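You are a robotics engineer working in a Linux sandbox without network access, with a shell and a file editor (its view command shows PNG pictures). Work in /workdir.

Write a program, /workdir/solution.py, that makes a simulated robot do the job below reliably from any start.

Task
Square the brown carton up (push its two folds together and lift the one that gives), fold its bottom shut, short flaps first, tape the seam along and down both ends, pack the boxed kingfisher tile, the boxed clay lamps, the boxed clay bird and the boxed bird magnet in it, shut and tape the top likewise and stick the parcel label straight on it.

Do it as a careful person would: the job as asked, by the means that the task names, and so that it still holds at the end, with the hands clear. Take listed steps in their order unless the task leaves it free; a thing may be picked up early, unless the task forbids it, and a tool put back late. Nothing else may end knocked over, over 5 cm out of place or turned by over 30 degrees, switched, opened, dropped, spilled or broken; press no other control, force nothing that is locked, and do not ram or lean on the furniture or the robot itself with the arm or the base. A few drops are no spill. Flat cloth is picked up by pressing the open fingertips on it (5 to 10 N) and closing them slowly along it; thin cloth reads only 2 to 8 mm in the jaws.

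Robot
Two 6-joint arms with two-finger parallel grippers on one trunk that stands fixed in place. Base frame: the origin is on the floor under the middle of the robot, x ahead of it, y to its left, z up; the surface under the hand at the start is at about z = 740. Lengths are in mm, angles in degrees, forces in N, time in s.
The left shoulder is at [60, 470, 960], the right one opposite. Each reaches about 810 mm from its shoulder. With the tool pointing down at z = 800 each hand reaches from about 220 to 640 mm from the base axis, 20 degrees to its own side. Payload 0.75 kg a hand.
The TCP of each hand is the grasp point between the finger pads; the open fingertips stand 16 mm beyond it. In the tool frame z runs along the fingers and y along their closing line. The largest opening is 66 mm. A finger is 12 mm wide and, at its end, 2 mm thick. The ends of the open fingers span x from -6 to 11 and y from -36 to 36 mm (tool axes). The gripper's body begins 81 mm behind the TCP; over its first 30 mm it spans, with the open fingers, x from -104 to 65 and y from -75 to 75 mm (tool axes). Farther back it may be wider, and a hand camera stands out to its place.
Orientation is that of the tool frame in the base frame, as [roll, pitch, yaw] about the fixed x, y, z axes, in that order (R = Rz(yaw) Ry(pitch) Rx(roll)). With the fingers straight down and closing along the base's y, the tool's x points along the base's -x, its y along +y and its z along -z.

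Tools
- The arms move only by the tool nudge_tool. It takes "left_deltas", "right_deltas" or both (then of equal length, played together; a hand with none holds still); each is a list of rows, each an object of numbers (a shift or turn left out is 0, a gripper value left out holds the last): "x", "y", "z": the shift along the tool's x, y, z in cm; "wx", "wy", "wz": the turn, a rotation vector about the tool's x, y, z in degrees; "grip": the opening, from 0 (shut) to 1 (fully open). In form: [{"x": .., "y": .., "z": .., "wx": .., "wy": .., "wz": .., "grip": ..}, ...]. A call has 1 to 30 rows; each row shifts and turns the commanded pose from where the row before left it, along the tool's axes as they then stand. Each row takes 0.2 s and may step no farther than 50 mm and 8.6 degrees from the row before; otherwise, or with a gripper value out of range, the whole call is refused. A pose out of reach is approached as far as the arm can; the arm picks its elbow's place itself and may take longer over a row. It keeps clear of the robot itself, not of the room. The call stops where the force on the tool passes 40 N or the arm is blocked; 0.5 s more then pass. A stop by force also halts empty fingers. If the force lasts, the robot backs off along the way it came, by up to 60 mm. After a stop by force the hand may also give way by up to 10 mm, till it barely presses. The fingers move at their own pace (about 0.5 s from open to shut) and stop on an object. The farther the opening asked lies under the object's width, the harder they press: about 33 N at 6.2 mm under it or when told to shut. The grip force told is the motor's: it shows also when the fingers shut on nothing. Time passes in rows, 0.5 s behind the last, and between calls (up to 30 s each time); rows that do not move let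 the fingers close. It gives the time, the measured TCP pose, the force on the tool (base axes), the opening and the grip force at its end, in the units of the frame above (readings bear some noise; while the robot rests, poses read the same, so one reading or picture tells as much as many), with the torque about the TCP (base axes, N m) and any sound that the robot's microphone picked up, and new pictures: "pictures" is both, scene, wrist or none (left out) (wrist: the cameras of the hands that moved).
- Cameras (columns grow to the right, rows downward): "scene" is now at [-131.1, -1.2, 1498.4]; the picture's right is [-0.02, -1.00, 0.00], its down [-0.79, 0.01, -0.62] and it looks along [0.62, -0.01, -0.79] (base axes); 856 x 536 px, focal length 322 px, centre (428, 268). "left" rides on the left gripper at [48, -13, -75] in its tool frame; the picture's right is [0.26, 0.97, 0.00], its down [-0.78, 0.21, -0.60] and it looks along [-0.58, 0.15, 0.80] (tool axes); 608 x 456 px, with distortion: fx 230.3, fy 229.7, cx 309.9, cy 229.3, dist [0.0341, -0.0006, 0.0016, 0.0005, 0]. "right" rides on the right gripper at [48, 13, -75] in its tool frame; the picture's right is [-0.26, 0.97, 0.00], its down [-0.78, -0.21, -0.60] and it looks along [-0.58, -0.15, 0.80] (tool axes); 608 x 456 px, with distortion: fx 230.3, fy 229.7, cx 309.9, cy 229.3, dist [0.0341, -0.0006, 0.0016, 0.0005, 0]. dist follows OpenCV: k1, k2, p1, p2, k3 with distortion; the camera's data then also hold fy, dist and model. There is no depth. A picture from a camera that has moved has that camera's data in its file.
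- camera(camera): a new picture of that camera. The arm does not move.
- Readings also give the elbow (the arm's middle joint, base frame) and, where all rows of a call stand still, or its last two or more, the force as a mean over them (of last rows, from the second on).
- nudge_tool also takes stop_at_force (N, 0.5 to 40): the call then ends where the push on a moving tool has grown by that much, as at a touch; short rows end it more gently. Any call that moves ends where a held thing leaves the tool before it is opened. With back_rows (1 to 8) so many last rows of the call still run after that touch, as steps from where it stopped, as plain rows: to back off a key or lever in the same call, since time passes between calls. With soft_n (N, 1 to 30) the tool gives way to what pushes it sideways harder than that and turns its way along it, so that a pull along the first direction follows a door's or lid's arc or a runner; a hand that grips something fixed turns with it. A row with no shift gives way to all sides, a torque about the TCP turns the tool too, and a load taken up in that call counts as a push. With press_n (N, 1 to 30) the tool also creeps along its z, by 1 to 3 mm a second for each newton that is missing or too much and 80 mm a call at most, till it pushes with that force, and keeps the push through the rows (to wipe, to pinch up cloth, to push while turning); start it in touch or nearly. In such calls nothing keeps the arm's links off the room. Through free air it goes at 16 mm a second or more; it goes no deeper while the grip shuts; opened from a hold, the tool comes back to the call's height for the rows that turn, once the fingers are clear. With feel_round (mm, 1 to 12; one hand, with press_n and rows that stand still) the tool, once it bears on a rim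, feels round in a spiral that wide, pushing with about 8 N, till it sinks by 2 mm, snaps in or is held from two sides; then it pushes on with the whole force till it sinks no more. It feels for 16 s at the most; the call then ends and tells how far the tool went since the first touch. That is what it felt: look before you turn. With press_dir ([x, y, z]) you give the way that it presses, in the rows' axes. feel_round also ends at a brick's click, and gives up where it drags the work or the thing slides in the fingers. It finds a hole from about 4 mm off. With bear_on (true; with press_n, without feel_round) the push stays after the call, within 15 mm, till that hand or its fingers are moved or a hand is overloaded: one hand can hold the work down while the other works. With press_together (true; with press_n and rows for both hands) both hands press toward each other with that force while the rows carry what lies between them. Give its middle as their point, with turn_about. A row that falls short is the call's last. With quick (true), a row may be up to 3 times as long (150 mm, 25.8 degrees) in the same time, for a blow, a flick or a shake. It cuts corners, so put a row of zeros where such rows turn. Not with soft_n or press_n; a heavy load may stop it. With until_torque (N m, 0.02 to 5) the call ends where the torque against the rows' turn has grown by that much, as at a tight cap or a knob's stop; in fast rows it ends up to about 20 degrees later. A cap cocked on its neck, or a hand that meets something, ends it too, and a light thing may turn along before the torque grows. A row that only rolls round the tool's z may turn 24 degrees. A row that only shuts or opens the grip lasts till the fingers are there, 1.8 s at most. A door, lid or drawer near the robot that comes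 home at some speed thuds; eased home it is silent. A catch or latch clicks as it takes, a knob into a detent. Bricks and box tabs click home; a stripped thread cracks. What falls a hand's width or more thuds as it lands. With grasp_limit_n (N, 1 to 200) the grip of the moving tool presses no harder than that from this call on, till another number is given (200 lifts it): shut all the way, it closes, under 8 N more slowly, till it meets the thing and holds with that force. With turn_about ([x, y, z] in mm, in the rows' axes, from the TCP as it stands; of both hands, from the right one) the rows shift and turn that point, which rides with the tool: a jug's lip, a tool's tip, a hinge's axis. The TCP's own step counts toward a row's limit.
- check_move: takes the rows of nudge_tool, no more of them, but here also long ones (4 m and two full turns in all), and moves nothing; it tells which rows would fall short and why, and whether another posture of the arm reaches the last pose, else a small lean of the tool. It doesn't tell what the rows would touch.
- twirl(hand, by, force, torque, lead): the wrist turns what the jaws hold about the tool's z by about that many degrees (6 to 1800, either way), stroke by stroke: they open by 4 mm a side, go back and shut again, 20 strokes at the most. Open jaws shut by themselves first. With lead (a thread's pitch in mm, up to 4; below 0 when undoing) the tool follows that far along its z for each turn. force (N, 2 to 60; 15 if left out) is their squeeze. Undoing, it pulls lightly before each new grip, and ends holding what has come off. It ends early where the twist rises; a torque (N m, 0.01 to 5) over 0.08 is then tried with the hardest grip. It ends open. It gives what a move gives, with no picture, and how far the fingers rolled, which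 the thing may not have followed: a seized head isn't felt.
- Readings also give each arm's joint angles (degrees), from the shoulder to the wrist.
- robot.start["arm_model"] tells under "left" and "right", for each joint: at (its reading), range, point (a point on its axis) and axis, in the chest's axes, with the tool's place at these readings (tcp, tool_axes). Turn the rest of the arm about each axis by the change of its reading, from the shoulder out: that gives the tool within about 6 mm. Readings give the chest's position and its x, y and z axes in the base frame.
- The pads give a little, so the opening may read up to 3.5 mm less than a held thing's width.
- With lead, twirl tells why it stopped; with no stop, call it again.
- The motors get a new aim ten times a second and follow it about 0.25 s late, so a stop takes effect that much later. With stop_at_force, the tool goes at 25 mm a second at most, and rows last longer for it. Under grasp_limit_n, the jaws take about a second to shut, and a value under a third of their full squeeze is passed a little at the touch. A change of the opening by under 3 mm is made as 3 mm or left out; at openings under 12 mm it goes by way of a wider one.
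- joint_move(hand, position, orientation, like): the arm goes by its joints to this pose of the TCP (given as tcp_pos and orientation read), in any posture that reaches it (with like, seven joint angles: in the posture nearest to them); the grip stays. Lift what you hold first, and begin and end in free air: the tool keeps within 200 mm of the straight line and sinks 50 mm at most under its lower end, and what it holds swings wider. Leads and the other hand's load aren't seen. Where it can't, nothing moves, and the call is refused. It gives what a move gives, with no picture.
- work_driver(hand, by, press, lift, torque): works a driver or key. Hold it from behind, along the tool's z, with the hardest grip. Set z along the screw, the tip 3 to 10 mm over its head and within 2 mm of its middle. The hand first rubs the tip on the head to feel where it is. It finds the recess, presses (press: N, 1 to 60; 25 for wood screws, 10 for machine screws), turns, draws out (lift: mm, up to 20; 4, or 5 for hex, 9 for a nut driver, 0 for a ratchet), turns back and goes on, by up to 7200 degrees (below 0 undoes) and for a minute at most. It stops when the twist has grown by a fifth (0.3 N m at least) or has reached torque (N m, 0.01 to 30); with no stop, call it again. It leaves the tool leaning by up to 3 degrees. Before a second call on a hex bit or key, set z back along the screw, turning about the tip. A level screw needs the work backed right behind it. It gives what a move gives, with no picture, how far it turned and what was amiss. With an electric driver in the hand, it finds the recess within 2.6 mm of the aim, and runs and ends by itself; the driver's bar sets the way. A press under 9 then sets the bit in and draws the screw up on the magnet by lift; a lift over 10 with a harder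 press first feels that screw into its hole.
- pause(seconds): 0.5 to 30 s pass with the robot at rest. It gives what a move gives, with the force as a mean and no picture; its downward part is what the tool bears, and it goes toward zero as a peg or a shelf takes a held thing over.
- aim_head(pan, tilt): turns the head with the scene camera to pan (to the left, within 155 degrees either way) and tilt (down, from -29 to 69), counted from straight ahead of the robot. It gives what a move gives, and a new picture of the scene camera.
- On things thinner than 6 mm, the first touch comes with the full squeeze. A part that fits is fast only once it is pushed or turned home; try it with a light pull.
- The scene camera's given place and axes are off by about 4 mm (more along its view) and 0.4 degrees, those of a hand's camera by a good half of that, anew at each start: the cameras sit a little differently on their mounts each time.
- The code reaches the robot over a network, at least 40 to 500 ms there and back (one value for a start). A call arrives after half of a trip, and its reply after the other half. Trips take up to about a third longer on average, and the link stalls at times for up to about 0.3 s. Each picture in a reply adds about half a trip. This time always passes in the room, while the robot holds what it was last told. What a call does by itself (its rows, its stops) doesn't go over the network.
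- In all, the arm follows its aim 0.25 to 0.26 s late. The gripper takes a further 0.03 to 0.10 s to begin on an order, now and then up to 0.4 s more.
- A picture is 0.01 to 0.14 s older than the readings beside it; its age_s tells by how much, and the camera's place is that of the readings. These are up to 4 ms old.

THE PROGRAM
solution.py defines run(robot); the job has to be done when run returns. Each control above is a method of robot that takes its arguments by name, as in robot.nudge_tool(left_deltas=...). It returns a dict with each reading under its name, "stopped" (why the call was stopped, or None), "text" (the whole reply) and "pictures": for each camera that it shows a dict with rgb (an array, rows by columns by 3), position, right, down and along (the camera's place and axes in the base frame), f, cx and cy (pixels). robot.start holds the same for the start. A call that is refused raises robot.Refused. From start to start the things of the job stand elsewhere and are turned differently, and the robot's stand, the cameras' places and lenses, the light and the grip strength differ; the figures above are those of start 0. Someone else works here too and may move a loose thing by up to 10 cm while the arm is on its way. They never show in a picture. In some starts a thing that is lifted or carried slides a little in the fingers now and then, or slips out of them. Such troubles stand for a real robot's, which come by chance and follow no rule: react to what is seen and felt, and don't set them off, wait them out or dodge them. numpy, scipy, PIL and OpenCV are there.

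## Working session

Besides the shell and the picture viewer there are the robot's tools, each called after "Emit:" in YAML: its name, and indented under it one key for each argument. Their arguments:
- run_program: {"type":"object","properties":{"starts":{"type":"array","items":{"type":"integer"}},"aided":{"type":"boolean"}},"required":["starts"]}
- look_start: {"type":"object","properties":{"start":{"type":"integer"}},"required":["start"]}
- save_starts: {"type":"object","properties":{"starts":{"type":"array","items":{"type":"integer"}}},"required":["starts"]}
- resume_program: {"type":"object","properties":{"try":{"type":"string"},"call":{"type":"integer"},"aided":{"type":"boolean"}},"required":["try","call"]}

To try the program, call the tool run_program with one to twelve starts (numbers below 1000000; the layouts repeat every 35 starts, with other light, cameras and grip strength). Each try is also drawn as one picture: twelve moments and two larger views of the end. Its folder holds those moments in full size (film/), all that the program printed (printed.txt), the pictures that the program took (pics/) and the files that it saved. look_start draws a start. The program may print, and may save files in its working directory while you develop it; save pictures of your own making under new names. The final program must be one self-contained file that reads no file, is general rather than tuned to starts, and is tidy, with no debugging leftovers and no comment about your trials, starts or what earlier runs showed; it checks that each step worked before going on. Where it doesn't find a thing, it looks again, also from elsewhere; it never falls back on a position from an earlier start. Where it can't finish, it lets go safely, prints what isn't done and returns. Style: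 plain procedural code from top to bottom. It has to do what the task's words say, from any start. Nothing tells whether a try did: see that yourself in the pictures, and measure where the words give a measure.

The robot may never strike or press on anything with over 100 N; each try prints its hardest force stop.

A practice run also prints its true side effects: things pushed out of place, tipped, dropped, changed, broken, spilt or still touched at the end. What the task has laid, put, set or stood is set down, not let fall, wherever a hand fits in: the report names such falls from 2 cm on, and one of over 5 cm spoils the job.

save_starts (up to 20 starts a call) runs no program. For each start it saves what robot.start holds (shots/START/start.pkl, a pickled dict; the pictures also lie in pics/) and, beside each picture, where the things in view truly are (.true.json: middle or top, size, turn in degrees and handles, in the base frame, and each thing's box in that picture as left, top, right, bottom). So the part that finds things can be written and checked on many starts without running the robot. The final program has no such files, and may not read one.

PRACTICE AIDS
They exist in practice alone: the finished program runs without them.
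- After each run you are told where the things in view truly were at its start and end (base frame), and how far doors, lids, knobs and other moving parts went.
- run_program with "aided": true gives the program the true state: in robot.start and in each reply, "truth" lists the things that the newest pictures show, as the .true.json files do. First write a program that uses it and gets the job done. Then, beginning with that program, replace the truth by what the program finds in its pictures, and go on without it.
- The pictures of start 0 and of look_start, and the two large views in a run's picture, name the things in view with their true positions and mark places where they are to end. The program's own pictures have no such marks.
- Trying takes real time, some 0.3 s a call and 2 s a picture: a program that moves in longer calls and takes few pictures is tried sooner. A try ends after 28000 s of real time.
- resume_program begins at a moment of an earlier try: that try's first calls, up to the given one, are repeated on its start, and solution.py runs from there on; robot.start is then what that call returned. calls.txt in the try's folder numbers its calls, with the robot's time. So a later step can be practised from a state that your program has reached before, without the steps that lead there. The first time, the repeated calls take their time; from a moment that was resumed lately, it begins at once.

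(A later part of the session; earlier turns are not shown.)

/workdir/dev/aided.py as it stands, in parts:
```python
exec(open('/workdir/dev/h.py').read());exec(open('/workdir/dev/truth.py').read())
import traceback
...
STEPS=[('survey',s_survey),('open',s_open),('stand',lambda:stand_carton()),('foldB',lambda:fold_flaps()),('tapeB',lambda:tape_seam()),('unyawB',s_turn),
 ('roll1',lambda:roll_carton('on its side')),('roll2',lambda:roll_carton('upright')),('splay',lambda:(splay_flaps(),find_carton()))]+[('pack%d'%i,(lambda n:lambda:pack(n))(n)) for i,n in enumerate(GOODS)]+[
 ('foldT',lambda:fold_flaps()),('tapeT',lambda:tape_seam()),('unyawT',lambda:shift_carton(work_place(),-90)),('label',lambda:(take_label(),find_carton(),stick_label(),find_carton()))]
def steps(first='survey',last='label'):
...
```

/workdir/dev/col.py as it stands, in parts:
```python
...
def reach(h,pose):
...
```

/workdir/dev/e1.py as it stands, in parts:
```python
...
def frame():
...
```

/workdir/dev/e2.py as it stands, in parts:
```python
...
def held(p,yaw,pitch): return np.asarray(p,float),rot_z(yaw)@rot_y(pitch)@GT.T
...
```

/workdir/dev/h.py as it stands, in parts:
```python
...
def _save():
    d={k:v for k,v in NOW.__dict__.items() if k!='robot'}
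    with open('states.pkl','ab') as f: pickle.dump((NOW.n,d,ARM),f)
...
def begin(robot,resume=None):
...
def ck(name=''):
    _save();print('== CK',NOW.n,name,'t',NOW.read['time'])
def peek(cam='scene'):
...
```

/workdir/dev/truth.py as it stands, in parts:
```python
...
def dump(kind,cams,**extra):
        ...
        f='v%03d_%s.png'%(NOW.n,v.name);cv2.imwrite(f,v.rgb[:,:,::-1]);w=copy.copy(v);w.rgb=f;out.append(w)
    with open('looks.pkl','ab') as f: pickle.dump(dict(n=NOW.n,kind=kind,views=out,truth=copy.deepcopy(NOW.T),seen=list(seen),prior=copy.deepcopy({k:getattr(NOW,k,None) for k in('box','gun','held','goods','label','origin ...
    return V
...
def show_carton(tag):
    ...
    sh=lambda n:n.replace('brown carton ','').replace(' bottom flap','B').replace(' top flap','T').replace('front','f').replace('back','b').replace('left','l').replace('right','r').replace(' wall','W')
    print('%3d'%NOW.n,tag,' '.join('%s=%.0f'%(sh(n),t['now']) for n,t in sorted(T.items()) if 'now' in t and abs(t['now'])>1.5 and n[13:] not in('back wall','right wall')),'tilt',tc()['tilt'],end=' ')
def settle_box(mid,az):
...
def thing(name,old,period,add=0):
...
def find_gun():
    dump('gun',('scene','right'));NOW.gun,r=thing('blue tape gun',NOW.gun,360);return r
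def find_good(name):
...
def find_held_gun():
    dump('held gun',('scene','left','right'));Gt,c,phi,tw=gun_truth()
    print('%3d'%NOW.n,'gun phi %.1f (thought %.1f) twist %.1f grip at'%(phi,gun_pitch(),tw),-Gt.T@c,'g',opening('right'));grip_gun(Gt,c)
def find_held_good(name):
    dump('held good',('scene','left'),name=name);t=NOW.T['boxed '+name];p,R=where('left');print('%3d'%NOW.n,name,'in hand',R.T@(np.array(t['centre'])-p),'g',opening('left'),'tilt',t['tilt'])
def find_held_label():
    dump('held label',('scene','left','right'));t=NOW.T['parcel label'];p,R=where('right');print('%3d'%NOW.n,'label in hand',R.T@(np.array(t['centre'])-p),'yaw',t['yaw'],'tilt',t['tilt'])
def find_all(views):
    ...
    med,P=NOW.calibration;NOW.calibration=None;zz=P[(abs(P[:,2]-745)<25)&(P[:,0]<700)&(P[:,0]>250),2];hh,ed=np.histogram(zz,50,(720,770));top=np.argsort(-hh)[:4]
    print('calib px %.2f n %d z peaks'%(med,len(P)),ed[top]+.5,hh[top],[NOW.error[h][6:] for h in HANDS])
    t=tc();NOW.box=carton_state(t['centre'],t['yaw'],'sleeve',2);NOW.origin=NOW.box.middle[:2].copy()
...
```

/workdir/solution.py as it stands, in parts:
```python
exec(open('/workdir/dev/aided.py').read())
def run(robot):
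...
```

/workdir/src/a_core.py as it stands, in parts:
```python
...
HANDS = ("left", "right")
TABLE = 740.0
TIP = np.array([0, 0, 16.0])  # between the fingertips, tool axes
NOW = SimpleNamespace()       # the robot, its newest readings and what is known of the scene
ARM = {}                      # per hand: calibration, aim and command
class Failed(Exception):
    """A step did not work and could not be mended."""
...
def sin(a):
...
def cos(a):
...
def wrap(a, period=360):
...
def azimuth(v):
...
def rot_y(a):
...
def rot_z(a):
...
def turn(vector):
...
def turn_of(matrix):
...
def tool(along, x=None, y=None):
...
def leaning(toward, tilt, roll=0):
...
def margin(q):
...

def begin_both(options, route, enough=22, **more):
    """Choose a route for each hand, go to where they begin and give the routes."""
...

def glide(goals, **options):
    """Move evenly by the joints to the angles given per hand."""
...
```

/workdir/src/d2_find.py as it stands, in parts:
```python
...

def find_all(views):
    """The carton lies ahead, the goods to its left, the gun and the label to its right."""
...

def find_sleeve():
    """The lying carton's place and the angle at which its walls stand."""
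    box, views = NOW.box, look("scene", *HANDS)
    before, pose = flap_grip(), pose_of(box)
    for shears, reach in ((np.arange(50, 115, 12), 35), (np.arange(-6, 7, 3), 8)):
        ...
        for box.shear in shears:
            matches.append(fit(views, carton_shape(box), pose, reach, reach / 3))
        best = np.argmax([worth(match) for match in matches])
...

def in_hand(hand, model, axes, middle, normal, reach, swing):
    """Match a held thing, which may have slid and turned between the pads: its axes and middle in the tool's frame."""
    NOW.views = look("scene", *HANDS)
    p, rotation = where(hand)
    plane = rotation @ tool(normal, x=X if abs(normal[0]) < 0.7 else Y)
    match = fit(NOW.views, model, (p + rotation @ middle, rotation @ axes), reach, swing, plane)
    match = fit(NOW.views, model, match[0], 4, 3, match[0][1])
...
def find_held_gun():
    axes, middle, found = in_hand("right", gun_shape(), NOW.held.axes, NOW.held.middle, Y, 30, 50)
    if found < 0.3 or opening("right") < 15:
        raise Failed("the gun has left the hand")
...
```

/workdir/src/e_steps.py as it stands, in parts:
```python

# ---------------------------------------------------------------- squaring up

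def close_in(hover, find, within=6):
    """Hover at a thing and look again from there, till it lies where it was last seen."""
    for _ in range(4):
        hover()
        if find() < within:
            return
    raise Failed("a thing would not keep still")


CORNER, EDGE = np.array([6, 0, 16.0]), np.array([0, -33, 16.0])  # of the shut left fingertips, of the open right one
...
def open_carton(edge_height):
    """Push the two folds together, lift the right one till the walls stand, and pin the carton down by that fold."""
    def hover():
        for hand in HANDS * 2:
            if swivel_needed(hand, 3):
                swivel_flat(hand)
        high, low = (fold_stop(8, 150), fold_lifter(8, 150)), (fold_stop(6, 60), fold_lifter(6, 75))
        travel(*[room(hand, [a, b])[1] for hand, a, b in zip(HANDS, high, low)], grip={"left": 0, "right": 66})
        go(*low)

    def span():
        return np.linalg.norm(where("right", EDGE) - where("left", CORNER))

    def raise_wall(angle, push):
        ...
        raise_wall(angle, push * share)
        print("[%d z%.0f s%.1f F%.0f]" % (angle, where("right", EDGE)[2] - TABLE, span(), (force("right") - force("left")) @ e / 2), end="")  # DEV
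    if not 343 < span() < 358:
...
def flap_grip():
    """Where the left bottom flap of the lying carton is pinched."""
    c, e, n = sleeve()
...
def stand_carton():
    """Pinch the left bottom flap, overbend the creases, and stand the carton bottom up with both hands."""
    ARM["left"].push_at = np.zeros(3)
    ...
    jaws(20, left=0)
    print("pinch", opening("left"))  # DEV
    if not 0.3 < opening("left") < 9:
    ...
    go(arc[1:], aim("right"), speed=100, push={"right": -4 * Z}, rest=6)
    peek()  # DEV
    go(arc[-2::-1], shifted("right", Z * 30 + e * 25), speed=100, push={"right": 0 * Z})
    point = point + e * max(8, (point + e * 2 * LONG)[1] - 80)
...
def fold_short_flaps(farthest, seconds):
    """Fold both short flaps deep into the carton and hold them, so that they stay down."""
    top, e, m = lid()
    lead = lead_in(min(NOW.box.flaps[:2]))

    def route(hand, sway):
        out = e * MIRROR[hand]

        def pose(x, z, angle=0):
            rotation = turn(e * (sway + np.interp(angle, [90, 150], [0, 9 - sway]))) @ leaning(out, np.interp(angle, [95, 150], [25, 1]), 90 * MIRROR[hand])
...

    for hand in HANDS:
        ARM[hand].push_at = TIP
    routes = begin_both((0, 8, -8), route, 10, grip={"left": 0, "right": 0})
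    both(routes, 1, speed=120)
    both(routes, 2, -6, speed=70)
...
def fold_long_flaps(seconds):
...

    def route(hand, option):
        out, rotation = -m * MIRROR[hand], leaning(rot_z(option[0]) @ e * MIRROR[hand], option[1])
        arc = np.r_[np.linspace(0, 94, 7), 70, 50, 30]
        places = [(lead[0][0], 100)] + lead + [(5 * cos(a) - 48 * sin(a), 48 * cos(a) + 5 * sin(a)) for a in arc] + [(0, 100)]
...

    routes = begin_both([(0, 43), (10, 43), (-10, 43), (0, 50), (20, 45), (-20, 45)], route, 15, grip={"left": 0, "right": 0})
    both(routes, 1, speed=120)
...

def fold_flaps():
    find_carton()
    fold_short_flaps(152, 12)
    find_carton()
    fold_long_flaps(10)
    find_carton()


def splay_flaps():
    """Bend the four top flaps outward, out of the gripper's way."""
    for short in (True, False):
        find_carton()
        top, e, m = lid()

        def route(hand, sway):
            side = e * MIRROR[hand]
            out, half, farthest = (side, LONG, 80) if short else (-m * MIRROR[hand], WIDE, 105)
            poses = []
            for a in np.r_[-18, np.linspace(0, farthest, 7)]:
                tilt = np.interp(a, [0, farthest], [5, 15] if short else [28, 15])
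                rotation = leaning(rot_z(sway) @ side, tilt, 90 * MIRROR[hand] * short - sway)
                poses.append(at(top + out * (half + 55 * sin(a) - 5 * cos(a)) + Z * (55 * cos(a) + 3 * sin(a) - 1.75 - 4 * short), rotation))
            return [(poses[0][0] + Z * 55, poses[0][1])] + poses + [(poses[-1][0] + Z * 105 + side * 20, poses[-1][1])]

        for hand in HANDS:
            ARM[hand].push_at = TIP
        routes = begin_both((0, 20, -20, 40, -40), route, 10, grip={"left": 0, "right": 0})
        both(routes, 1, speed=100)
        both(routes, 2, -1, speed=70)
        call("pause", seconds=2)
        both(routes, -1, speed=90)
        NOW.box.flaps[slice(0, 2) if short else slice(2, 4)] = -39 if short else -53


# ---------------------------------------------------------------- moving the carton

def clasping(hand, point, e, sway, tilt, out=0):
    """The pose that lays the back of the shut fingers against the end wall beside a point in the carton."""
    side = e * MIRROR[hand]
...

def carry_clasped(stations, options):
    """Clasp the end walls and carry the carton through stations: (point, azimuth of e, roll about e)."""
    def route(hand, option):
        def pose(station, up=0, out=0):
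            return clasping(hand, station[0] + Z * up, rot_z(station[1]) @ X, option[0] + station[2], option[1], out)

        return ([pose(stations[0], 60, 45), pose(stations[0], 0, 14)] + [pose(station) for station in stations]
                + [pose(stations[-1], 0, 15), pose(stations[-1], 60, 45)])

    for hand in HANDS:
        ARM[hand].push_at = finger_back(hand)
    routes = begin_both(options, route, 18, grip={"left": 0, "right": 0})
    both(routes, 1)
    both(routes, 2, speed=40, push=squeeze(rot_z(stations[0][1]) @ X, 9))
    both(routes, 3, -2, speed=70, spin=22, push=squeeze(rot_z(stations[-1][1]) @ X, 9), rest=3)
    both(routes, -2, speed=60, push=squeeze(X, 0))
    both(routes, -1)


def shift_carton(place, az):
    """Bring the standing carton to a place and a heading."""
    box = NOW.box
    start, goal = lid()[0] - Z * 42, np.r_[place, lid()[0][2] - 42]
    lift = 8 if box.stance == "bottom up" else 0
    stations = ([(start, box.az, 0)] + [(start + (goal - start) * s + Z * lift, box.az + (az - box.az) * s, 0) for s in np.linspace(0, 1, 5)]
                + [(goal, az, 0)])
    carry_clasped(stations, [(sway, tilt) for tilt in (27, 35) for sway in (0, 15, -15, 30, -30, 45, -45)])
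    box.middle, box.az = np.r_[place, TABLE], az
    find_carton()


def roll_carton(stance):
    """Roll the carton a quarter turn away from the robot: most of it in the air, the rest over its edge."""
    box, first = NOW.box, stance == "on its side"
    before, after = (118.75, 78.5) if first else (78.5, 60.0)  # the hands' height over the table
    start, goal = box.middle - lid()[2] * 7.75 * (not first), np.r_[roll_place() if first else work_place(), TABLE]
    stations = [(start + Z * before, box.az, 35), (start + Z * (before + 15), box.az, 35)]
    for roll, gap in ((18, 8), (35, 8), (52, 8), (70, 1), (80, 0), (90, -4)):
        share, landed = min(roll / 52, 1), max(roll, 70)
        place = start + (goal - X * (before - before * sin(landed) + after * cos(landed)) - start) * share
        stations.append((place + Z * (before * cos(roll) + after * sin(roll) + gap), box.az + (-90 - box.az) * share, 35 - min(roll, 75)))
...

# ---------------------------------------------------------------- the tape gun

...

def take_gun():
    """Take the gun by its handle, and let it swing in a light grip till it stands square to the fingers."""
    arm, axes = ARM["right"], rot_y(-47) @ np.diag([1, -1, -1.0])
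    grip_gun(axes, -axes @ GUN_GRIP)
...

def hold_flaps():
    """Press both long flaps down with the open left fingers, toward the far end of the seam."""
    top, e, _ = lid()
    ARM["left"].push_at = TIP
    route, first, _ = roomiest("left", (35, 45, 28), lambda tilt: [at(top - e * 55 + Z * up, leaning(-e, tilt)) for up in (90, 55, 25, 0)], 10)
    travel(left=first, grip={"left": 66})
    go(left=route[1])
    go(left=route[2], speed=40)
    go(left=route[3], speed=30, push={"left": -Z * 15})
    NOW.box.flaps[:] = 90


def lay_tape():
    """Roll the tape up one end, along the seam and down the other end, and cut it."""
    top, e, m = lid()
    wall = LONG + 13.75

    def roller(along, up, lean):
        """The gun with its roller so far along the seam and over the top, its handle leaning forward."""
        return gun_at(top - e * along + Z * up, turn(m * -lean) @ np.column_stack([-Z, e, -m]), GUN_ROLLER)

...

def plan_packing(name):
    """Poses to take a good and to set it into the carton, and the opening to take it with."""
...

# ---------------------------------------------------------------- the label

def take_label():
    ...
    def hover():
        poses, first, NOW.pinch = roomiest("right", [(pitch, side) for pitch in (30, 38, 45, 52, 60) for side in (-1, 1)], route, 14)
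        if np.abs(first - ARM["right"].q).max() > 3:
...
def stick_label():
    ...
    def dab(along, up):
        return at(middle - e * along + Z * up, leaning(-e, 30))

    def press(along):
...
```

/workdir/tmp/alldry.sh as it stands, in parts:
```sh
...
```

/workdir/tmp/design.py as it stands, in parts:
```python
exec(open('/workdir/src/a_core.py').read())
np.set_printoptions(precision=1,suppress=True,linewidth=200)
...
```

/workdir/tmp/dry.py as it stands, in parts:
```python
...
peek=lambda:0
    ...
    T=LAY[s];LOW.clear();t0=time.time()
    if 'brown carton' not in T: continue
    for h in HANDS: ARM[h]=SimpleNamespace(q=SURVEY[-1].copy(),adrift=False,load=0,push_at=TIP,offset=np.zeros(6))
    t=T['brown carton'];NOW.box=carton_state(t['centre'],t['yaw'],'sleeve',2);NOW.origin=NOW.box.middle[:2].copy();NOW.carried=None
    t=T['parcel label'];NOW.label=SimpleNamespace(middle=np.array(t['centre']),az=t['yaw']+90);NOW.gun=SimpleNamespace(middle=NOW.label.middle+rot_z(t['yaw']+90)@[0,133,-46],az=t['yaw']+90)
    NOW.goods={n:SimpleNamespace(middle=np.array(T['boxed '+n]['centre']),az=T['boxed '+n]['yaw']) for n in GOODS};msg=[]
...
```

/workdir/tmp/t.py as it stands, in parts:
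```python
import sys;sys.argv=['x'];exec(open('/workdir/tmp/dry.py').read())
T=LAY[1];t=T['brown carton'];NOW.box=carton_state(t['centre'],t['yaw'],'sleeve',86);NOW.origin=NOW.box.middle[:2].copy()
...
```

```bash
cd /workdir && python3 - <<'E'
import re
a=open('src/a_core.py').read()
old=a[a.index('def begin_both('):a.index('def glide(')]
a=a.replace(old,'')
open('src/a_core.py','w').write(a)

s=open('src/e_steps.py').read()
s=s.replace('''# ---------------------------------------------------------------- squaring up

def close_in(hover, find, within=6):
    """Hover at a thing and look again from there, till it lies where it was last seen."""
    for _ in range(4):
        hover()
        if find() < within:
            return
    raise Failed("a thing would not keep still")

''','''# ---------------------------------------------------------------- closing in

def close_in(hover, find, within=6):
    """Hover at a thing and look again from there, till it lies where it was last seen. Gives what hovering gave."""
    for _ in range(5):
        result, postures = hover(), [ARM[hand].q for hand in HANDS]
        if find() < within:
            return result if all(ARM[hand].q is q for hand, q in zip(HANDS, postures)) else hover()
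    raise Failed("a thing would not keep still")


def begin_both(options, route, enough, own=None):
    """Choose a route about the carton for each hand, and go with shut fingers to where they begin."""
    def hover():
        chosen = {hand: roomiest(hand, options, lambda option: route(hand, option), enough) for hand in HANDS}
        travel(*[chosen[hand][1] for hand in HANDS], grip={"left": 0, "right": 0})
        return chosen

    for hand in HANDS:
        ARM[hand].push_at = own(hand) if own else TIP
    routes = {hand: route(hand, option) for hand, (_, _, option) in close_in(hover, find_carton, 10).items()}
    both(routes, 0, rest=0)
    return routes


# ---------------------------------------------------------------- squaring up
''')
s=s.replace('''    top, e, m = lid()
    lead = lead_in(min(NOW.box.flaps[:2]))

    def route(hand, sway):
        out = e * MIRROR[hand]
''','''    def route(hand, sway):
        (top, e, m), lead = lid(), lead_in(min(NOW.box.flaps[:2]))
        out = e * MIRROR[hand]
''')
s=s.replace('''    for hand in HANDS:
        ARM[hand].push_at = TIP
    routes = begin_both((0, 8, -8), route, 10, grip={"left": 0, "right": 0})
''','''    routes = begin_both((0, 8, -8), route, 10)
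''')
s=s.replace('''    top, e, m = lid()
    lead = lead_in(min(NOW.box.flaps[2:]))

    def route(hand, option):
''','''    def route(hand, option):
        (top, e, m), lead = lid(), lead_in(min(NOW.box.flaps[2:]))
''')
s=s.replace('''route, 15, grip={"left": 0, "right": 0})''','''route, 15)''')
old=s[s.index('def fold_flaps():'):s.index('# ---------------------------------------------------------------- moving the carton')]
s=s.replace(old,'''def fold_flaps():
    """Short flaps first, again if they rise too far for the long ones to pass; then the long ones."""
    for farthest, seconds in ((152, 12), (156, 20), (160, 28)):
        if min(NOW.box.flaps[:2]) < 82 and max(NOW.box.flaps[2:]) < 25:
            fold_short_flaps(farthest, seconds)
            find_carton()
    for seconds in (10, 20):
        if min(NOW.box.flaps[2:]) < 33:
            fold_long_flaps(seconds)
            find_carton()
    if min(NOW.box.flaps[2:]) < 33:
        raise Failed("the flaps would not stay folded")


def splay_flaps():
    """Bend the four top flaps outward, out of the gripper's way."""
    def route(hand, sway):
        (top, e, m), poses = lid(), []
        side = e * MIRROR[hand]
        out, half, farthest = (side, LONG, 80) if short else (-m * MIRROR[hand], WIDE, 105)
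        for a in np.r_[-18, np.linspace(0, farthest, 7)]:
            tilt = np.interp(a, [0, farthest], [5, 15] if short else [28, 15])
            rotation = leaning(rot_z(sway) @ side, tilt, 90 * MIRROR[hand] * short - sway)
            poses.append(at(top + out * (half + 55 * sin(a) - 5 * cos(a)) + Z * (55 * cos(a) + 3 * sin(a) - 1.75 - 4 * short), rotation))
        return [(poses[0][0] + Z * 55, poses[0][1])] + poses + [(poses[-1][0] + Z * 105 + side * 20, poses[-1][1])]

    for short, pair in ((True, slice(0, 2)), (False, slice(2, 4)), (True, slice(0, 2)), (False, slice(2, 4))):
        if max(NOW.box.flaps[pair]) > -25:
            routes = begin_both((0, 20, -20, 40, -40), route, 10)
            both(routes, 1, speed=100)
            both(routes, 2, -1, speed=70)
            call("pause", seconds=2)
            both(routes, -1, speed=90)
            NOW.box.flaps[pair] = -35 if short else -42
            find_carton()


''')
old=s[s.index('def carry_clasped('):s.index('# ---------------------------------------------------------------- the tape gun')]
s=s.replace(old,'''def carry_clasped(stations, options):
    """Clasp the end walls and carry the carton through what stations() lists: (point, azimuth of e, roll about e)."""
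    def route(hand, option):
        def pose(station, up=0, out=0):
            return clasping(hand, station[0] + Z * up, rot_z(station[1]) @ X, option[0] + station[2], option[1], out)

        way = stations()
        return [pose(way[0], 60, 45), pose(way[0], 0, 14)] + [pose(station) for station in way] + [pose(way[-1], 0, 15), pose(way[-1], 60, 45)]

    routes = begin_both(options, route, 18, finger_back)
    both(routes, 1)
    both(routes, 2, speed=40, push=squeeze(lid()[1], 9))
    both(routes, 3, -2, speed=70, spin=22, push=squeeze(rot_z(stations()[-1][1]) @ X, 9), rest=3)
    both(routes, -2, speed=60, push=squeeze(X, 0))
    both(routes, -1)


def shift_carton(place, az):
    """Bring the standing carton to a place and a heading, unless it is about there."""
    box = NOW.box

    def stations():
        start, goal = lid()[0] - Z * 42, np.r_[place, lid()[0][2] - 42]
        lift = 8 if box.stance == "bottom up" else 0
        return ([(start, box.az, 0)] + [(start + (goal - start) * s + Z * lift, box.az + (az - box.az) * s, 0) for s in np.linspace(0, 1, 5)]
                + [(goal, az, 0)])

    for _ in range(3):
        if np.linalg.norm(box.middle[:2] - place) < 22 and abs(box.az - az) < 8:
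            return
        carry_clasped(stations, [(sway, tilt) for tilt in (27, 35) for sway in (0, 15, -15, 30, -30, 45, -45)])
        box.middle, box.az = np.r_[place, TABLE], az
        find_carton()
    raise Failed("the carton could not be moved")


def roll_carton(stance):
    """Roll the carton a quarter turn away from the robot: most of it in the air, the rest over its edge."""
    box, first = NOW.box, stance == "on its side"
    before, after = (118.75, 78.5) if first else (78.5, 60.0)  # the hands' height over the table
    goal = np.r_[roll_place() if first else work_place(), TABLE]

    def stations():
        start = box.middle - lid()[2] * 7.75 * (not first)
        way = [(start + Z * before, box.az, 35), (start + Z * (before + 15), box.az, 35)]
        for roll, gap in ((18, 8), (35, 8), (52, 8), (70, 1), (80, 0), (90, -4)):
            share, landed = min(roll / 52, 1), max(roll, 70)
            place = start + (goal - X * (before - before * sin(landed) + after * cos(landed)) - start) * share
            way.append((place + Z * (before * cos(roll) + after * sin(roll) + gap), box.az + (-90 - box.az) * share, 35 - min(roll, 75)))
        return way

    carry_clasped(stations, [(sway, tilt) for tilt in ((28, 35, 42) if first else (42, 48, 36, 30)) for sway in (0, -8, 8, -15, 15)])
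    NOW.box = carton_state(goal[:2] + [7.75 * first, 0], -90, stance)
    find_carton()


''')
old=s[s.index('def hold_flaps():'):s.index('def lay_tape():')]
s=s.replace(old,'''def hold_flaps():
    """Press both long flaps down with the open left fingers, toward the near end of the seam."""
    def route(tilt):
        top, e, _ = lid()
        return [at(top - e * 55 + Z * up, leaning(-e, tilt)) for up in (90, 55, 25, 0)]

    def hover():
        _, first, tilt = roomiest("left", (35, 45, 28), route, 10)
        travel(left=first, grip={"left": 66})
        return tilt

    ARM["left"].push_at = TIP
    poses = route(close_in(hover, find_carton, 10))
    go(left=poses[:2])
    go(left=poses[2], speed=40)
    go(left=poses[3], speed=30, push={"left": -Z * 15})
    NOW.box.flaps[:] = 90


''')
s=s.replace('''    take_gun()
    find_carton()
    lay_tape()''','''    take_gun()
    find_carton(movable=())
    lay_tape()''')
old=s[s.index('def plan_packing(name):'):s.index('# ---------------------------------------------------------------- the label')]
s=s.replace(old,'''def plan_setting(name, grip):
    """How to set a good into the carton with a grip (fingertips and tool axes, in the good's axes); None if out of reach."""
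    size, (along, across), (top, e, m) = GOODS[name].size, GOODS[name].place, lid()
    walls, options = dotted(carton_faces(NOW.box)), []
    for flip, roll, pitch in itertools.product((90, -90), (0, 7, 13), (0, 8, -8, 16, -16)):
        axes = turn(m * -roll * np.sign(along)) @ turn(e * pitch) @ rot_z(NOW.box.az + flip)
        middle = np.r_[(top + e * along + m * across)[:2], TABLE + (7 if along else 3.5) + 2 + np.abs(axes[2]) @ size / 2]
        rest = at(middle + axes @ grip[0], axes @ grip[1])
        options.append((min(hand_clearance(rest, size[1] + 7, walls), 6) - (roll + abs(pitch)) / 8, rest, middle, axes))
    for _, rest, middle, axes in sorted(options, key=lambda item: -item[0])[:8]:
        poses = [(rest[0] + axes[:, 2] * rise, rest[1]) for rise in (175, 60, 0)]
        spare, first = room("left", poses)
        if spare > 6:
            return SimpleNamespace(poses=poses, first=first, middle=np.r_[middle[:2], TABLE + (7 if along else 3.5) + size[2] / 2], az=azimuth(axes[:, 0]))
    return None


def taking(good, grip):
    """The poses over a good and at it."""
    return [at(good.middle + rot_z(good.az) @ grip[0] + Z * up, rot_z(good.az) @ grip[1]) for up in (140, 50, 0)]


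def plan_taking(name):
    """The grip for a good, the opening to take it with and the joint angles to begin at."""
    good, (_, width, height), options = NOW.goods[name], GOODS[name].size, []
    others = np.vstack([[0, 0, 0]] + [dotted(good_faces(n, g)) for n, g in NOW.goods.items() if n != name])
    for flip, tilt, shift, depth, spare in itertools.product((0, 180), (0, 14, -14, 28, -28), (0, 10, -10), (min(height - 9, 20), 12), (20, 10)):
        grip = np.array([shift, 0, height / 2 - depth]), rot_z(flip) @ rot_y(tilt) @ np.diag([-1, 1, -1.0])
        pose, wide = taking(good, grip)[2], min(66, width + spare)
        if margin(posture("left", pose)) > 6:
            merit = min(hand_clearance(pose, wide, others), 4) * 2 - abs(tilt) / 4 - abs(shift) / 6 + depth / 3 + (wide - width) / 3
            options.append((merit, grip, wide))
    for _, grip, wide in sorted(options, key=lambda item: -item[0]):
        spare, first = room("left", taking(good, grip))
        if spare > 5 and plan_setting(name, grip):
            return grip, wide, first
    raise Failed("the " + name + " is out of reach")


def take_good(name):
    """Lift a good. Gives the grip on it."""
    def hover():
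        grip, wide, first = plan_taking(name)
        travel(left=first, grip={"left": wide})
        go(left=taking(NOW.goods[name], grip)[1])
        return grip

    ARM["left"].push_at = np.zeros(3)
    grip = close_in(hover, lambda: find_good(name))
    poses = taking(NOW.goods[name], grip)
    go(left=(poses[2][0] + Z * (GOODS[name].size[2] / 2 - grip[0][2] + 8), poses[2][1]), speed=80)
    settle("left")
    go(left=poses[2], speed=30)
    if miss("left")[2] > 5:
        raise Failed("a finger landed on the " + name)
    settle("left")
    jaws(12, left=0)
    if abs(opening("left") - GOODS[name].size[1] + 1.5) > 5:
        raise Failed("the left hand missed the " + name)
    NOW.carried = name
    go(left=poses[0], speed=110)
    return grip


def pack(name):
    """Take a good, see how it lies in the fingers, and set it down in the carton."""
    def hover():
        plan = plan_setting(name, grip)
        if plan is None:
            raise Failed("the " + name + " cannot be set into the carton")
        travel(left=plan.first)
        return plan

    def find():
        moved = find_carton(movable=["right"])
        grip[:], slid = find_held_good(name, grip)
        return max(moved, slid)

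    grip = list(take_good(name))
    close_in(hover, find, 12)
    plan = hover()
    go(left=plan.poses[1], speed=100)
    settle("left")
    go(left=plan.poses[2], speed=40)
    jaws(left=GOODS[name].size[1] + 7)
    NOW.carried = None
    go(left=plan.poses[1::-1], speed=100)
    NOW.goods[name] = SimpleNamespace(middle=plan.middle, az=plan.az)
    check_packed(name)
    del NOW.goods[name]


''')
s=s.replace('''        poses, first, NOW.pinch = roomiest(''','''        poses, first, NOW.pinch = roomiest(''')
s=s.replace('''    top, e, m = lid()
    middle, side = top - m * 32, NOW.pinch[1]

    def laying(pitch):
        rotation = tool(-e * cos(pitch) - Z * sin(pitch), y=side * Z)
''','''    def place():
        top, e, m = lid()
        return top - m * 32, e

    def laying(pitch):
        middle, e = place()
        rotation = tool(-e * cos(pitch) - Z * sin(pitch), y=NOW.pinch[1] * Z)
''')
s=s.replace('''        return at(middle - e * along + Z * up, leaning(-e, 30))
''','''        middle, e = place()
        return at(middle - e * along + Z * up, leaning(-e, 30))
''')
s=s.replace('''    ARM["left"].push_at = TIP
    poses, first, _ = roomiest("right", (30, 38, 45), laying, 10)
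    travel(room("left", [dab(110, 90), dab(43, 0)])[1], first, grip={"left": 46})
    settle("right")
    find_held_label()
''','''    def hover():
        _, first, pitch = roomiest("right", (30, 38, 45), laying, 10)
        travel(room("left", [dab(110, 90), dab(43, 0)])[1], first, grip={"left": 46})
        return pitch

    ARM["left"].push_at = TIP
    poses = laying(close_in(hover, lambda: find_carton(movable=["left"]), 10))
    go(right=poses[0])
    settle("right")
    find_held_label()
''')
open('src/e_steps.py','w').write(s)

d=open('src/d2_find.py').read()
d=d.replace('''def in_hand(hand, model, axes, middle, normal, reach, swing):
    """Match a held thing, which may have slid and turned between the pads: its axes and middle in the tool's frame."""
    NOW.views = look("scene", *HANDS)
    p, rotation = where(hand)
    plane = rotation @ tool(normal, x=X if abs(normal[0]) < 0.7 else Y)
''','''def in_hand(hand, model, axes, middle, reach, swing):
    """Match a held thing, which may have slid and turned between the pads: its axes and middle in the tool's frame."""
    p, rotation = where(hand)
    plane = rotation[:, [2, 0, 1]]
''')
d=d.replace('''    axes, middle, found = in_hand("right", gun_shape(), NOW.held.axes, NOW.held.middle, Y, 30, 50)
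''','''    NOW.views = look("scene", *HANDS)
    axes, middle, found = in_hand("right", gun_shape(), NOW.held.axes, NOW.held.middle, 30, 50)
''')
d+='''

def find_held_good(name, grip):
    """The grip on a good as the newest views show it, and how far it has slid."""
    if abs(opening("left") - GOODS[name].size[1] + 1.5) > 5:
        raise Failed("the " + name + " has left the hand")
    axes, middle, found = in_hand("left", good_shape(name), grip[1].T, TIP - grip[1].T @ grip[0], 20, 30)
    seen = axes.T @ (TIP - middle), axes.T
    report_good(name, grip, seen, found)  # DEV
    return (seen, np.linalg.norm(seen[0] - grip[0])) if found > 0.35 else (grip, 0)


def check_packed(name):
    NOW.views = look("scene", "left")
    match = fit(NOW.views[1:], good_shape(name), pose_of(NOW.goods[name]), 25, 25)
    report(NOW.goods[name], match)  # DEV


def find_held_label():
    NOW.views = look("scene", *HANDS)
    report_label()  # DEV
'''
open('src/d2_find.py','w').write(d)
E
cat > dev/rep.py <<'E'
# dev reports: compare vision with truth (if aided), dump views for offline work
import inspect
def log(*a):
    with open('log.txt','a') as f: print('%3d'%NOW.n,*a,file=f)
def dump(kind,V,**extra):
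    out=[]
    for i,v in enumerate(V):
        f='v%03d_%d_%s.png'%(NOW.n,i,v.name);cv2.imwrite(f,v.rgb[:,:,::-1]);w=SimpleNamespace(**{k:x for k,x in vars(v).items() if k not in('hsv','free','layers')});w.rgb=f;out.append(w)
    with open('looks.pkl','ab') as f: pickle.dump(dict(n=NOW.n,kind=kind,views=out,truth=copy.deepcopy(NOW.T),prior=copy.deepcopy({k:getattr(NOW,k,None) for k in('box','gun','held','goods','label','origin','pinch')}),**extra),f)
def fresh(n):
    t=NOW.T.get(n);return t if t and t['n']>NOW.n-4 else None
def report(thing,match=None):
    st=[f.function for f in inspect.stack()[1:4]];who=[f for f in st if f.startswith(('find_','check_'))][0]
    if match is None:
        sh=lambda n:n[13:].replace(' bottom flap','B').replace(' top flap','T').replace('front','f').replace('back','b').replace('left','l').replace('right','r').replace(' wall','W')
        return log('   flaps',thing.flaps,' '.join('%s=%.0f'%(sh(n),t['now']) for n,t in sorted(NOW.T.items()) if 'now' in t and fresh(n) and abs(t['now'])>1.5 and n[13:] not in('back wall','right wall')))
    (p,R),q=match;az=azimuth(R[:,0]);name=None
    if hasattr(thing,'stance'): name='brown carton'
    else:
        c=[(np.linalg.norm(np.array(t['centre'])-p),n) for n,t in NOW.T.items() if 'centre' in t and n.startswith(('boxed','blue tape','parcel')) or n=='brown carton']
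        if c: name=min(c)[1]
    t=NOW.T.get(name);err=''
    if t:
        c=np.array(t['centre'],float)
        if getattr(thing,'stance','') in('bottom up','upright'): m=rot_z(t['yaw']+90)@X;c=min((c+s*m*WIDE for s in(1,-1)),key=lambda x:np.linalg.norm((x-p)[:2]))
        err='%s err %s %.1f tilt %.0f%s'%(name[-6:],(p-c)[:2],wrap(az-t['yaw'],90),t['tilt'],'' if fresh(name) else ' stale')
    log(who,getattr(thing,'stance',''),'sh%d'%thing.shear if who=='find_sleeve' else '','w %.2f (%.2f)'%(worth(match),q[0]),'at',p[:2].astype(int),'%.0f'%az,'moved',(p-thing.middle)[:2].round().astype(int),'%.0f'%wrap(az-thing.az),err)
    if who!='find_all': dump(who,NOW.views,thing=copy.deepcopy(thing),match=match)
def report_gun(found):
    s='';T=fresh('blue tape gun')
    if T:
        p,R=where('right');w=R.T@(np.array(T['centre'])-np.array(T['handles'][0]));s='true %.1f'%azimuth(w[[0,2]])
    log('held gun w %.2f pitch %.1f'%(found,gun_pitch()),s,'grip',-NOW.held.axes.T@NOW.held.middle,'g',opening('right'));dump('held gun',NOW.views)
def report_good(name,grip,seen,found):
    log('held',name,'w %.2f'%found,'slid',seen[0]-grip[0],turn_of(grip[1].T@seen[1]),'g',opening('left'));dump('held good',NOW.views,name=name,grip=list(grip))
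def report_label():
    t=fresh('parcel label');p,R=where('right');log('held label',t and (R.T@(np.array(t['centre'])-p),t['yaw'],t['tilt']),'g',opening('right'));dump('held label',NOW.views)
_find_all=find_all
def find_all(views):
    dump('survey',views);log('calib px %.2f n %d'%(NOW.calibration[0],len(NOW.calibration[1])),[NOW.error[h][6:] for h in HANDS]);NOW.calibration=None;_find_all(views)
E
python3 - <<'E'
h=open('/workdir/dev/h.py').read()
h=h.replace("if k!='robot'}","if k not in('robot','views')}")
h=h.replace("_save();print('== CK',NOW.n,name,'t',NOW.read['time'])","_save();print('%s:%d'%(name,NOW.n),end=' ');log('== CK',name,'t',NOW.read['time'])")
open('/workdir/dev/h.py','w').write(h)
a=open('/workdir/dev/aided.py').read().replace('dev/truth.py','dev/rep.py').replace("(splay_flaps(),find_carton())","splay_flaps()").replace("(take_label(),find_carton(),stick_label(),find_carton())","(take_label(),stick_label(),look_from_aside(HANDS,lid()[0]),find_carton())")
open('/workdir/dev/aided.py','w').write(a)
d=open('/workdir/src/d2_find.py').read()
d=d.replace('''    box, views = NOW.box, look("scene", *HANDS)
''','''    box, NOW.views = NOW.box, look("scene", *HANDS)
''').replace("matches.append(fit(views,","matches.append(fit(NOW.views,")
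open('/workdir/src/d2_find.py','w').write(d)
s=open('/workdir/src/e_steps.py').read()
s=s.replace('''        print("[%d z%.0f s%.1f F%.0f]" % (angle, where("right", EDGE)[2] - TABLE, span(), (force("right") - force("left")) @ e / 2), end="")  # DEV''','''        log("[%d z%.0f s%.1f F%.0f]" % (angle, where("right", EDGE)[2] - TABLE, span(), (force("right") - force("left")) @ e / 2))  # DEV''').replace('print("pinch"','log("pinch"').replace("    peek()  # DEV\n","")
open('/workdir/src/e_steps.py','w').write(s)
E
cat tmp/dry.py; cat solution.py
```

```text
# dry run with an ideal fake robot: checks reach of every step on all layouts
import sys;sys.path.insert(0,'/workdir/tmp')
from lay import LAY
import glob
for f in sorted(glob.glob('/workdir/src/*.py')): exec(compile(open(f).read(),f,'exec'))
import traceback,time
np.set_printoptions(precision=0,suppress=True,linewidth=200)
W={'left':66,'right':66};LOW={};STEP=['']
def call(name,**k): return {'stopped':None,'text':''}
def joints(h): return ARM[h].q
def opening(h): return W[h]
def force(h): return sleeve()[1]*30*MIRROR[h]*(STEP[0]=='open')
import builtins
def print(*a,**k):
    if k.get('flush'): builtins.print(*a,**k)
def play(paths,grip=None,push=None,**k):
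    for h,p in paths.items():
        for q in p:
            v=min(margin(q),abs(q[4]),headroom(h,q));key=STEP[0]+':'+h[0]
            if v<LOW.get(key,(99,))[0]: LOW[key]=(v,q)
        ARM[h].q=p[-1]
    W.update(grip or {});return True
def anchor(h,q): ARM[h].q=q;ARM[h].adrift=False
def jaws(limit=200,**w):
    for h,v in w.items(): W[h]=v or {'stand':3,'tape':22,'labe':0}.get(STEP[0][:5] if STEP[0]=='stand' else STEP[0][:4],0) or (GOODS[list(GOODS)[int(STEP[0][4])]].size[1]-1 if STEP[0][:4]=='pack' else 0)
for n in('find_flat','find_sleeve','find_carton','find_gun','find_label','find_held_label'): globals()[n]=lambda:0
find_good=find_held_good=lambda n:0
peek=lambda:0
def find_held_gun(): pivot_gun_to(3 if gun_pitch()<30 else 49)
STEPS=[('open',lambda:open_carton(8.6)),('stand',stand_carton),('foldB',fold_flaps),('tapeB',tape_seam),('unyawB',lambda:shift_carton(roll_place(),-90)),
 ('roll1',lambda:roll_carton('on its side')),('roll2',lambda:roll_carton('upright')),('splay',splay_flaps)]+[('pack%d'%i,(lambda n:lambda:pack(n))(n)) for i,n in enumerate(GOODS)]+[
 ('foldT',fold_flaps),('tapeT',tape_seam),('unyawT',lambda:shift_carton(work_place(),-90)),('label',lambda:(take_label(),stick_label()))]
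for s in map(int,sys.argv[1:]):
    T=LAY[s];LOW.clear();t0=time.time()
    if 'brown carton' not in T: continue
    for h in HANDS: ARM[h]=SimpleNamespace(q=SURVEY[-1].copy(),adrift=False,load=0,push_at=TIP,offset=np.zeros(6))
    t=T['brown carton'];NOW.box=carton_state(t['centre'],t['yaw'],'sleeve',2);NOW.origin=NOW.box.middle[:2].copy();NOW.carried=None
    t=T['parcel label'];NOW.label=SimpleNamespace(middle=np.array(t['centre']),az=t['yaw']+90);NOW.gun=SimpleNamespace(middle=NOW.label.middle+rot_z(t['yaw']+90)@[0,133,-46],az=t['yaw']+90)
    NOW.goods={n:SimpleNamespace(middle=np.array(T['boxed '+n]['centre']),az=T['boxed '+n]['yaw']) for n in GOODS};msg=[]
    for n,f in STEPS:
        STEP[0]=n
        try: f()
        except Failed as x:
            tb=[a for a in traceback.extract_tb(x.__traceback__) if 'e_steps' in a.filename][-1];msg.append('FAIL %s %s:%d'%(n,tb.name,tb.lineno))
            for h in HANDS: ARM[h].q=SURVEY[-1].copy()
            if n=='stand': NOW.box=carton_state(work_place(),-90,'bottom up')
            if n[:4]=='roll': NOW.box=carton_state(work_place(),-90,'on its side' if n=='roll1' else 'upright')
    print(s,NOW.origin,'%.0fs'%(time.time()-t0),msg,' '.join('%s=%.0f%s'%(k,v[0],v[1]) for k,v in LOW.items() if v[0]<7),flush=True)
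exec(open('/workdir/dev/aided.py').read())
def run(robot):
    begin(robot);steps('survey','label')
```

```bash
cd /workdir && grep -n "def " src/e_steps.py | tr '\n' ' ' | cut -c1-1800; echo; ls dev/rep.py; grep -c report src/d2_find.py; python3 - <<'E'
s=open('/workdir/tmp/dry.py').read()
s=s.replace("globals()[n]=lambda:0\nfind_good=find_held_good=lambda n:0\npeek=lambda:0","globals()[n]=lambda **k:0\nfind_good=check_packed=lambda n:0\nfind_held_good=lambda n,g:(list(g),0)\nlog=lambda *a:0")
open('/workdir/tmp/dry.py','w').write(s)
E
time sh tmp/alldry.sh
```

```text
5:def close_in(hover, find, within=6): 14:def begin_both(options, route, enough, own=None): 16:    def hover(): 33:def fold_stop(out, up, tilt=20): 39:def fold_lifter(out, up, angle=2): 47:def swivelled(hand, angle): 53:def swivel_needed(hand, spare): 64:def swivel_flat(hand): 69:    def on_carton(by, up): 86:def open_carton(edge_height): 88:    def hover(): 96:    def span(): 99:    def raise_wall(angle, push): 137:def flap_grip(): 143:def stand_carton(): 148:    def pinching(e, pitch): 152:    def flip(hand, pitch, point): 161:    def route(hand, pitch, point): 199:def lead_in(angle): 206:def fold_short_flaps(farthest, seconds): 208:    def route(hand, sway): 212:        def pose(x, z, angle=0): 228:def fold_long_flaps(seconds): 230:    def route(hand, option): 245:def fold_flaps(): 259:def splay_flaps(): 261:    def route(hand, sway): 284:def clasping(hand, point, e, sway, tilt, out=0): 290:def finger_back(hand): 294:def squeeze(e, newtons): 298:def carry_clasped(stations, options): 300:    def route(hand, option): 301:        def pose(station, up=0, out=0): 315:def shift_carton(place, az): 319:    def stations(): 334:def roll_carton(stance): 340:    def stations(): 356:def grip_gun(axes, middle): 362:def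 gun_pitch(): 367:def pivot_gun_to(pitch): 373:def gun_at(point, axes, own): 377:def gun_over_board(up): 381:def gun_way_round(): 388:def hanging(rise): 393:def take_gun(): 399:    def hover(): 431:def return_gun(): 449:def hold_flaps(): 451:    def route(tilt): 455:    def hover(): 468:def lay_tape(): 473:    def roller(along, up, lean): 477:    def roll(*places, push=(0, 0), **options): 510:def tape_seam(): 522:def hand_clearance(pose, width, points): 533:def plan_setting(name, grip): 550:def taking(good, grip): 555:def plan_taking(name): 572:def take_good(name): 5

dev/rep.py
8
4 [415.  11.] 4s  pack2:l=6 label:r=4
5 [481.  15.] 4s  pack3:l=5
13 [487.  54.] 4s  pack1:l=5
20 [435.  39.] 4s  label:r=5
28 [448.  -1.] 4s  label:r=7
30 [466. 204.] 3s  stand:r=6
real	1m6.499s
user	2m2.636s
sys	0m0.259s
```

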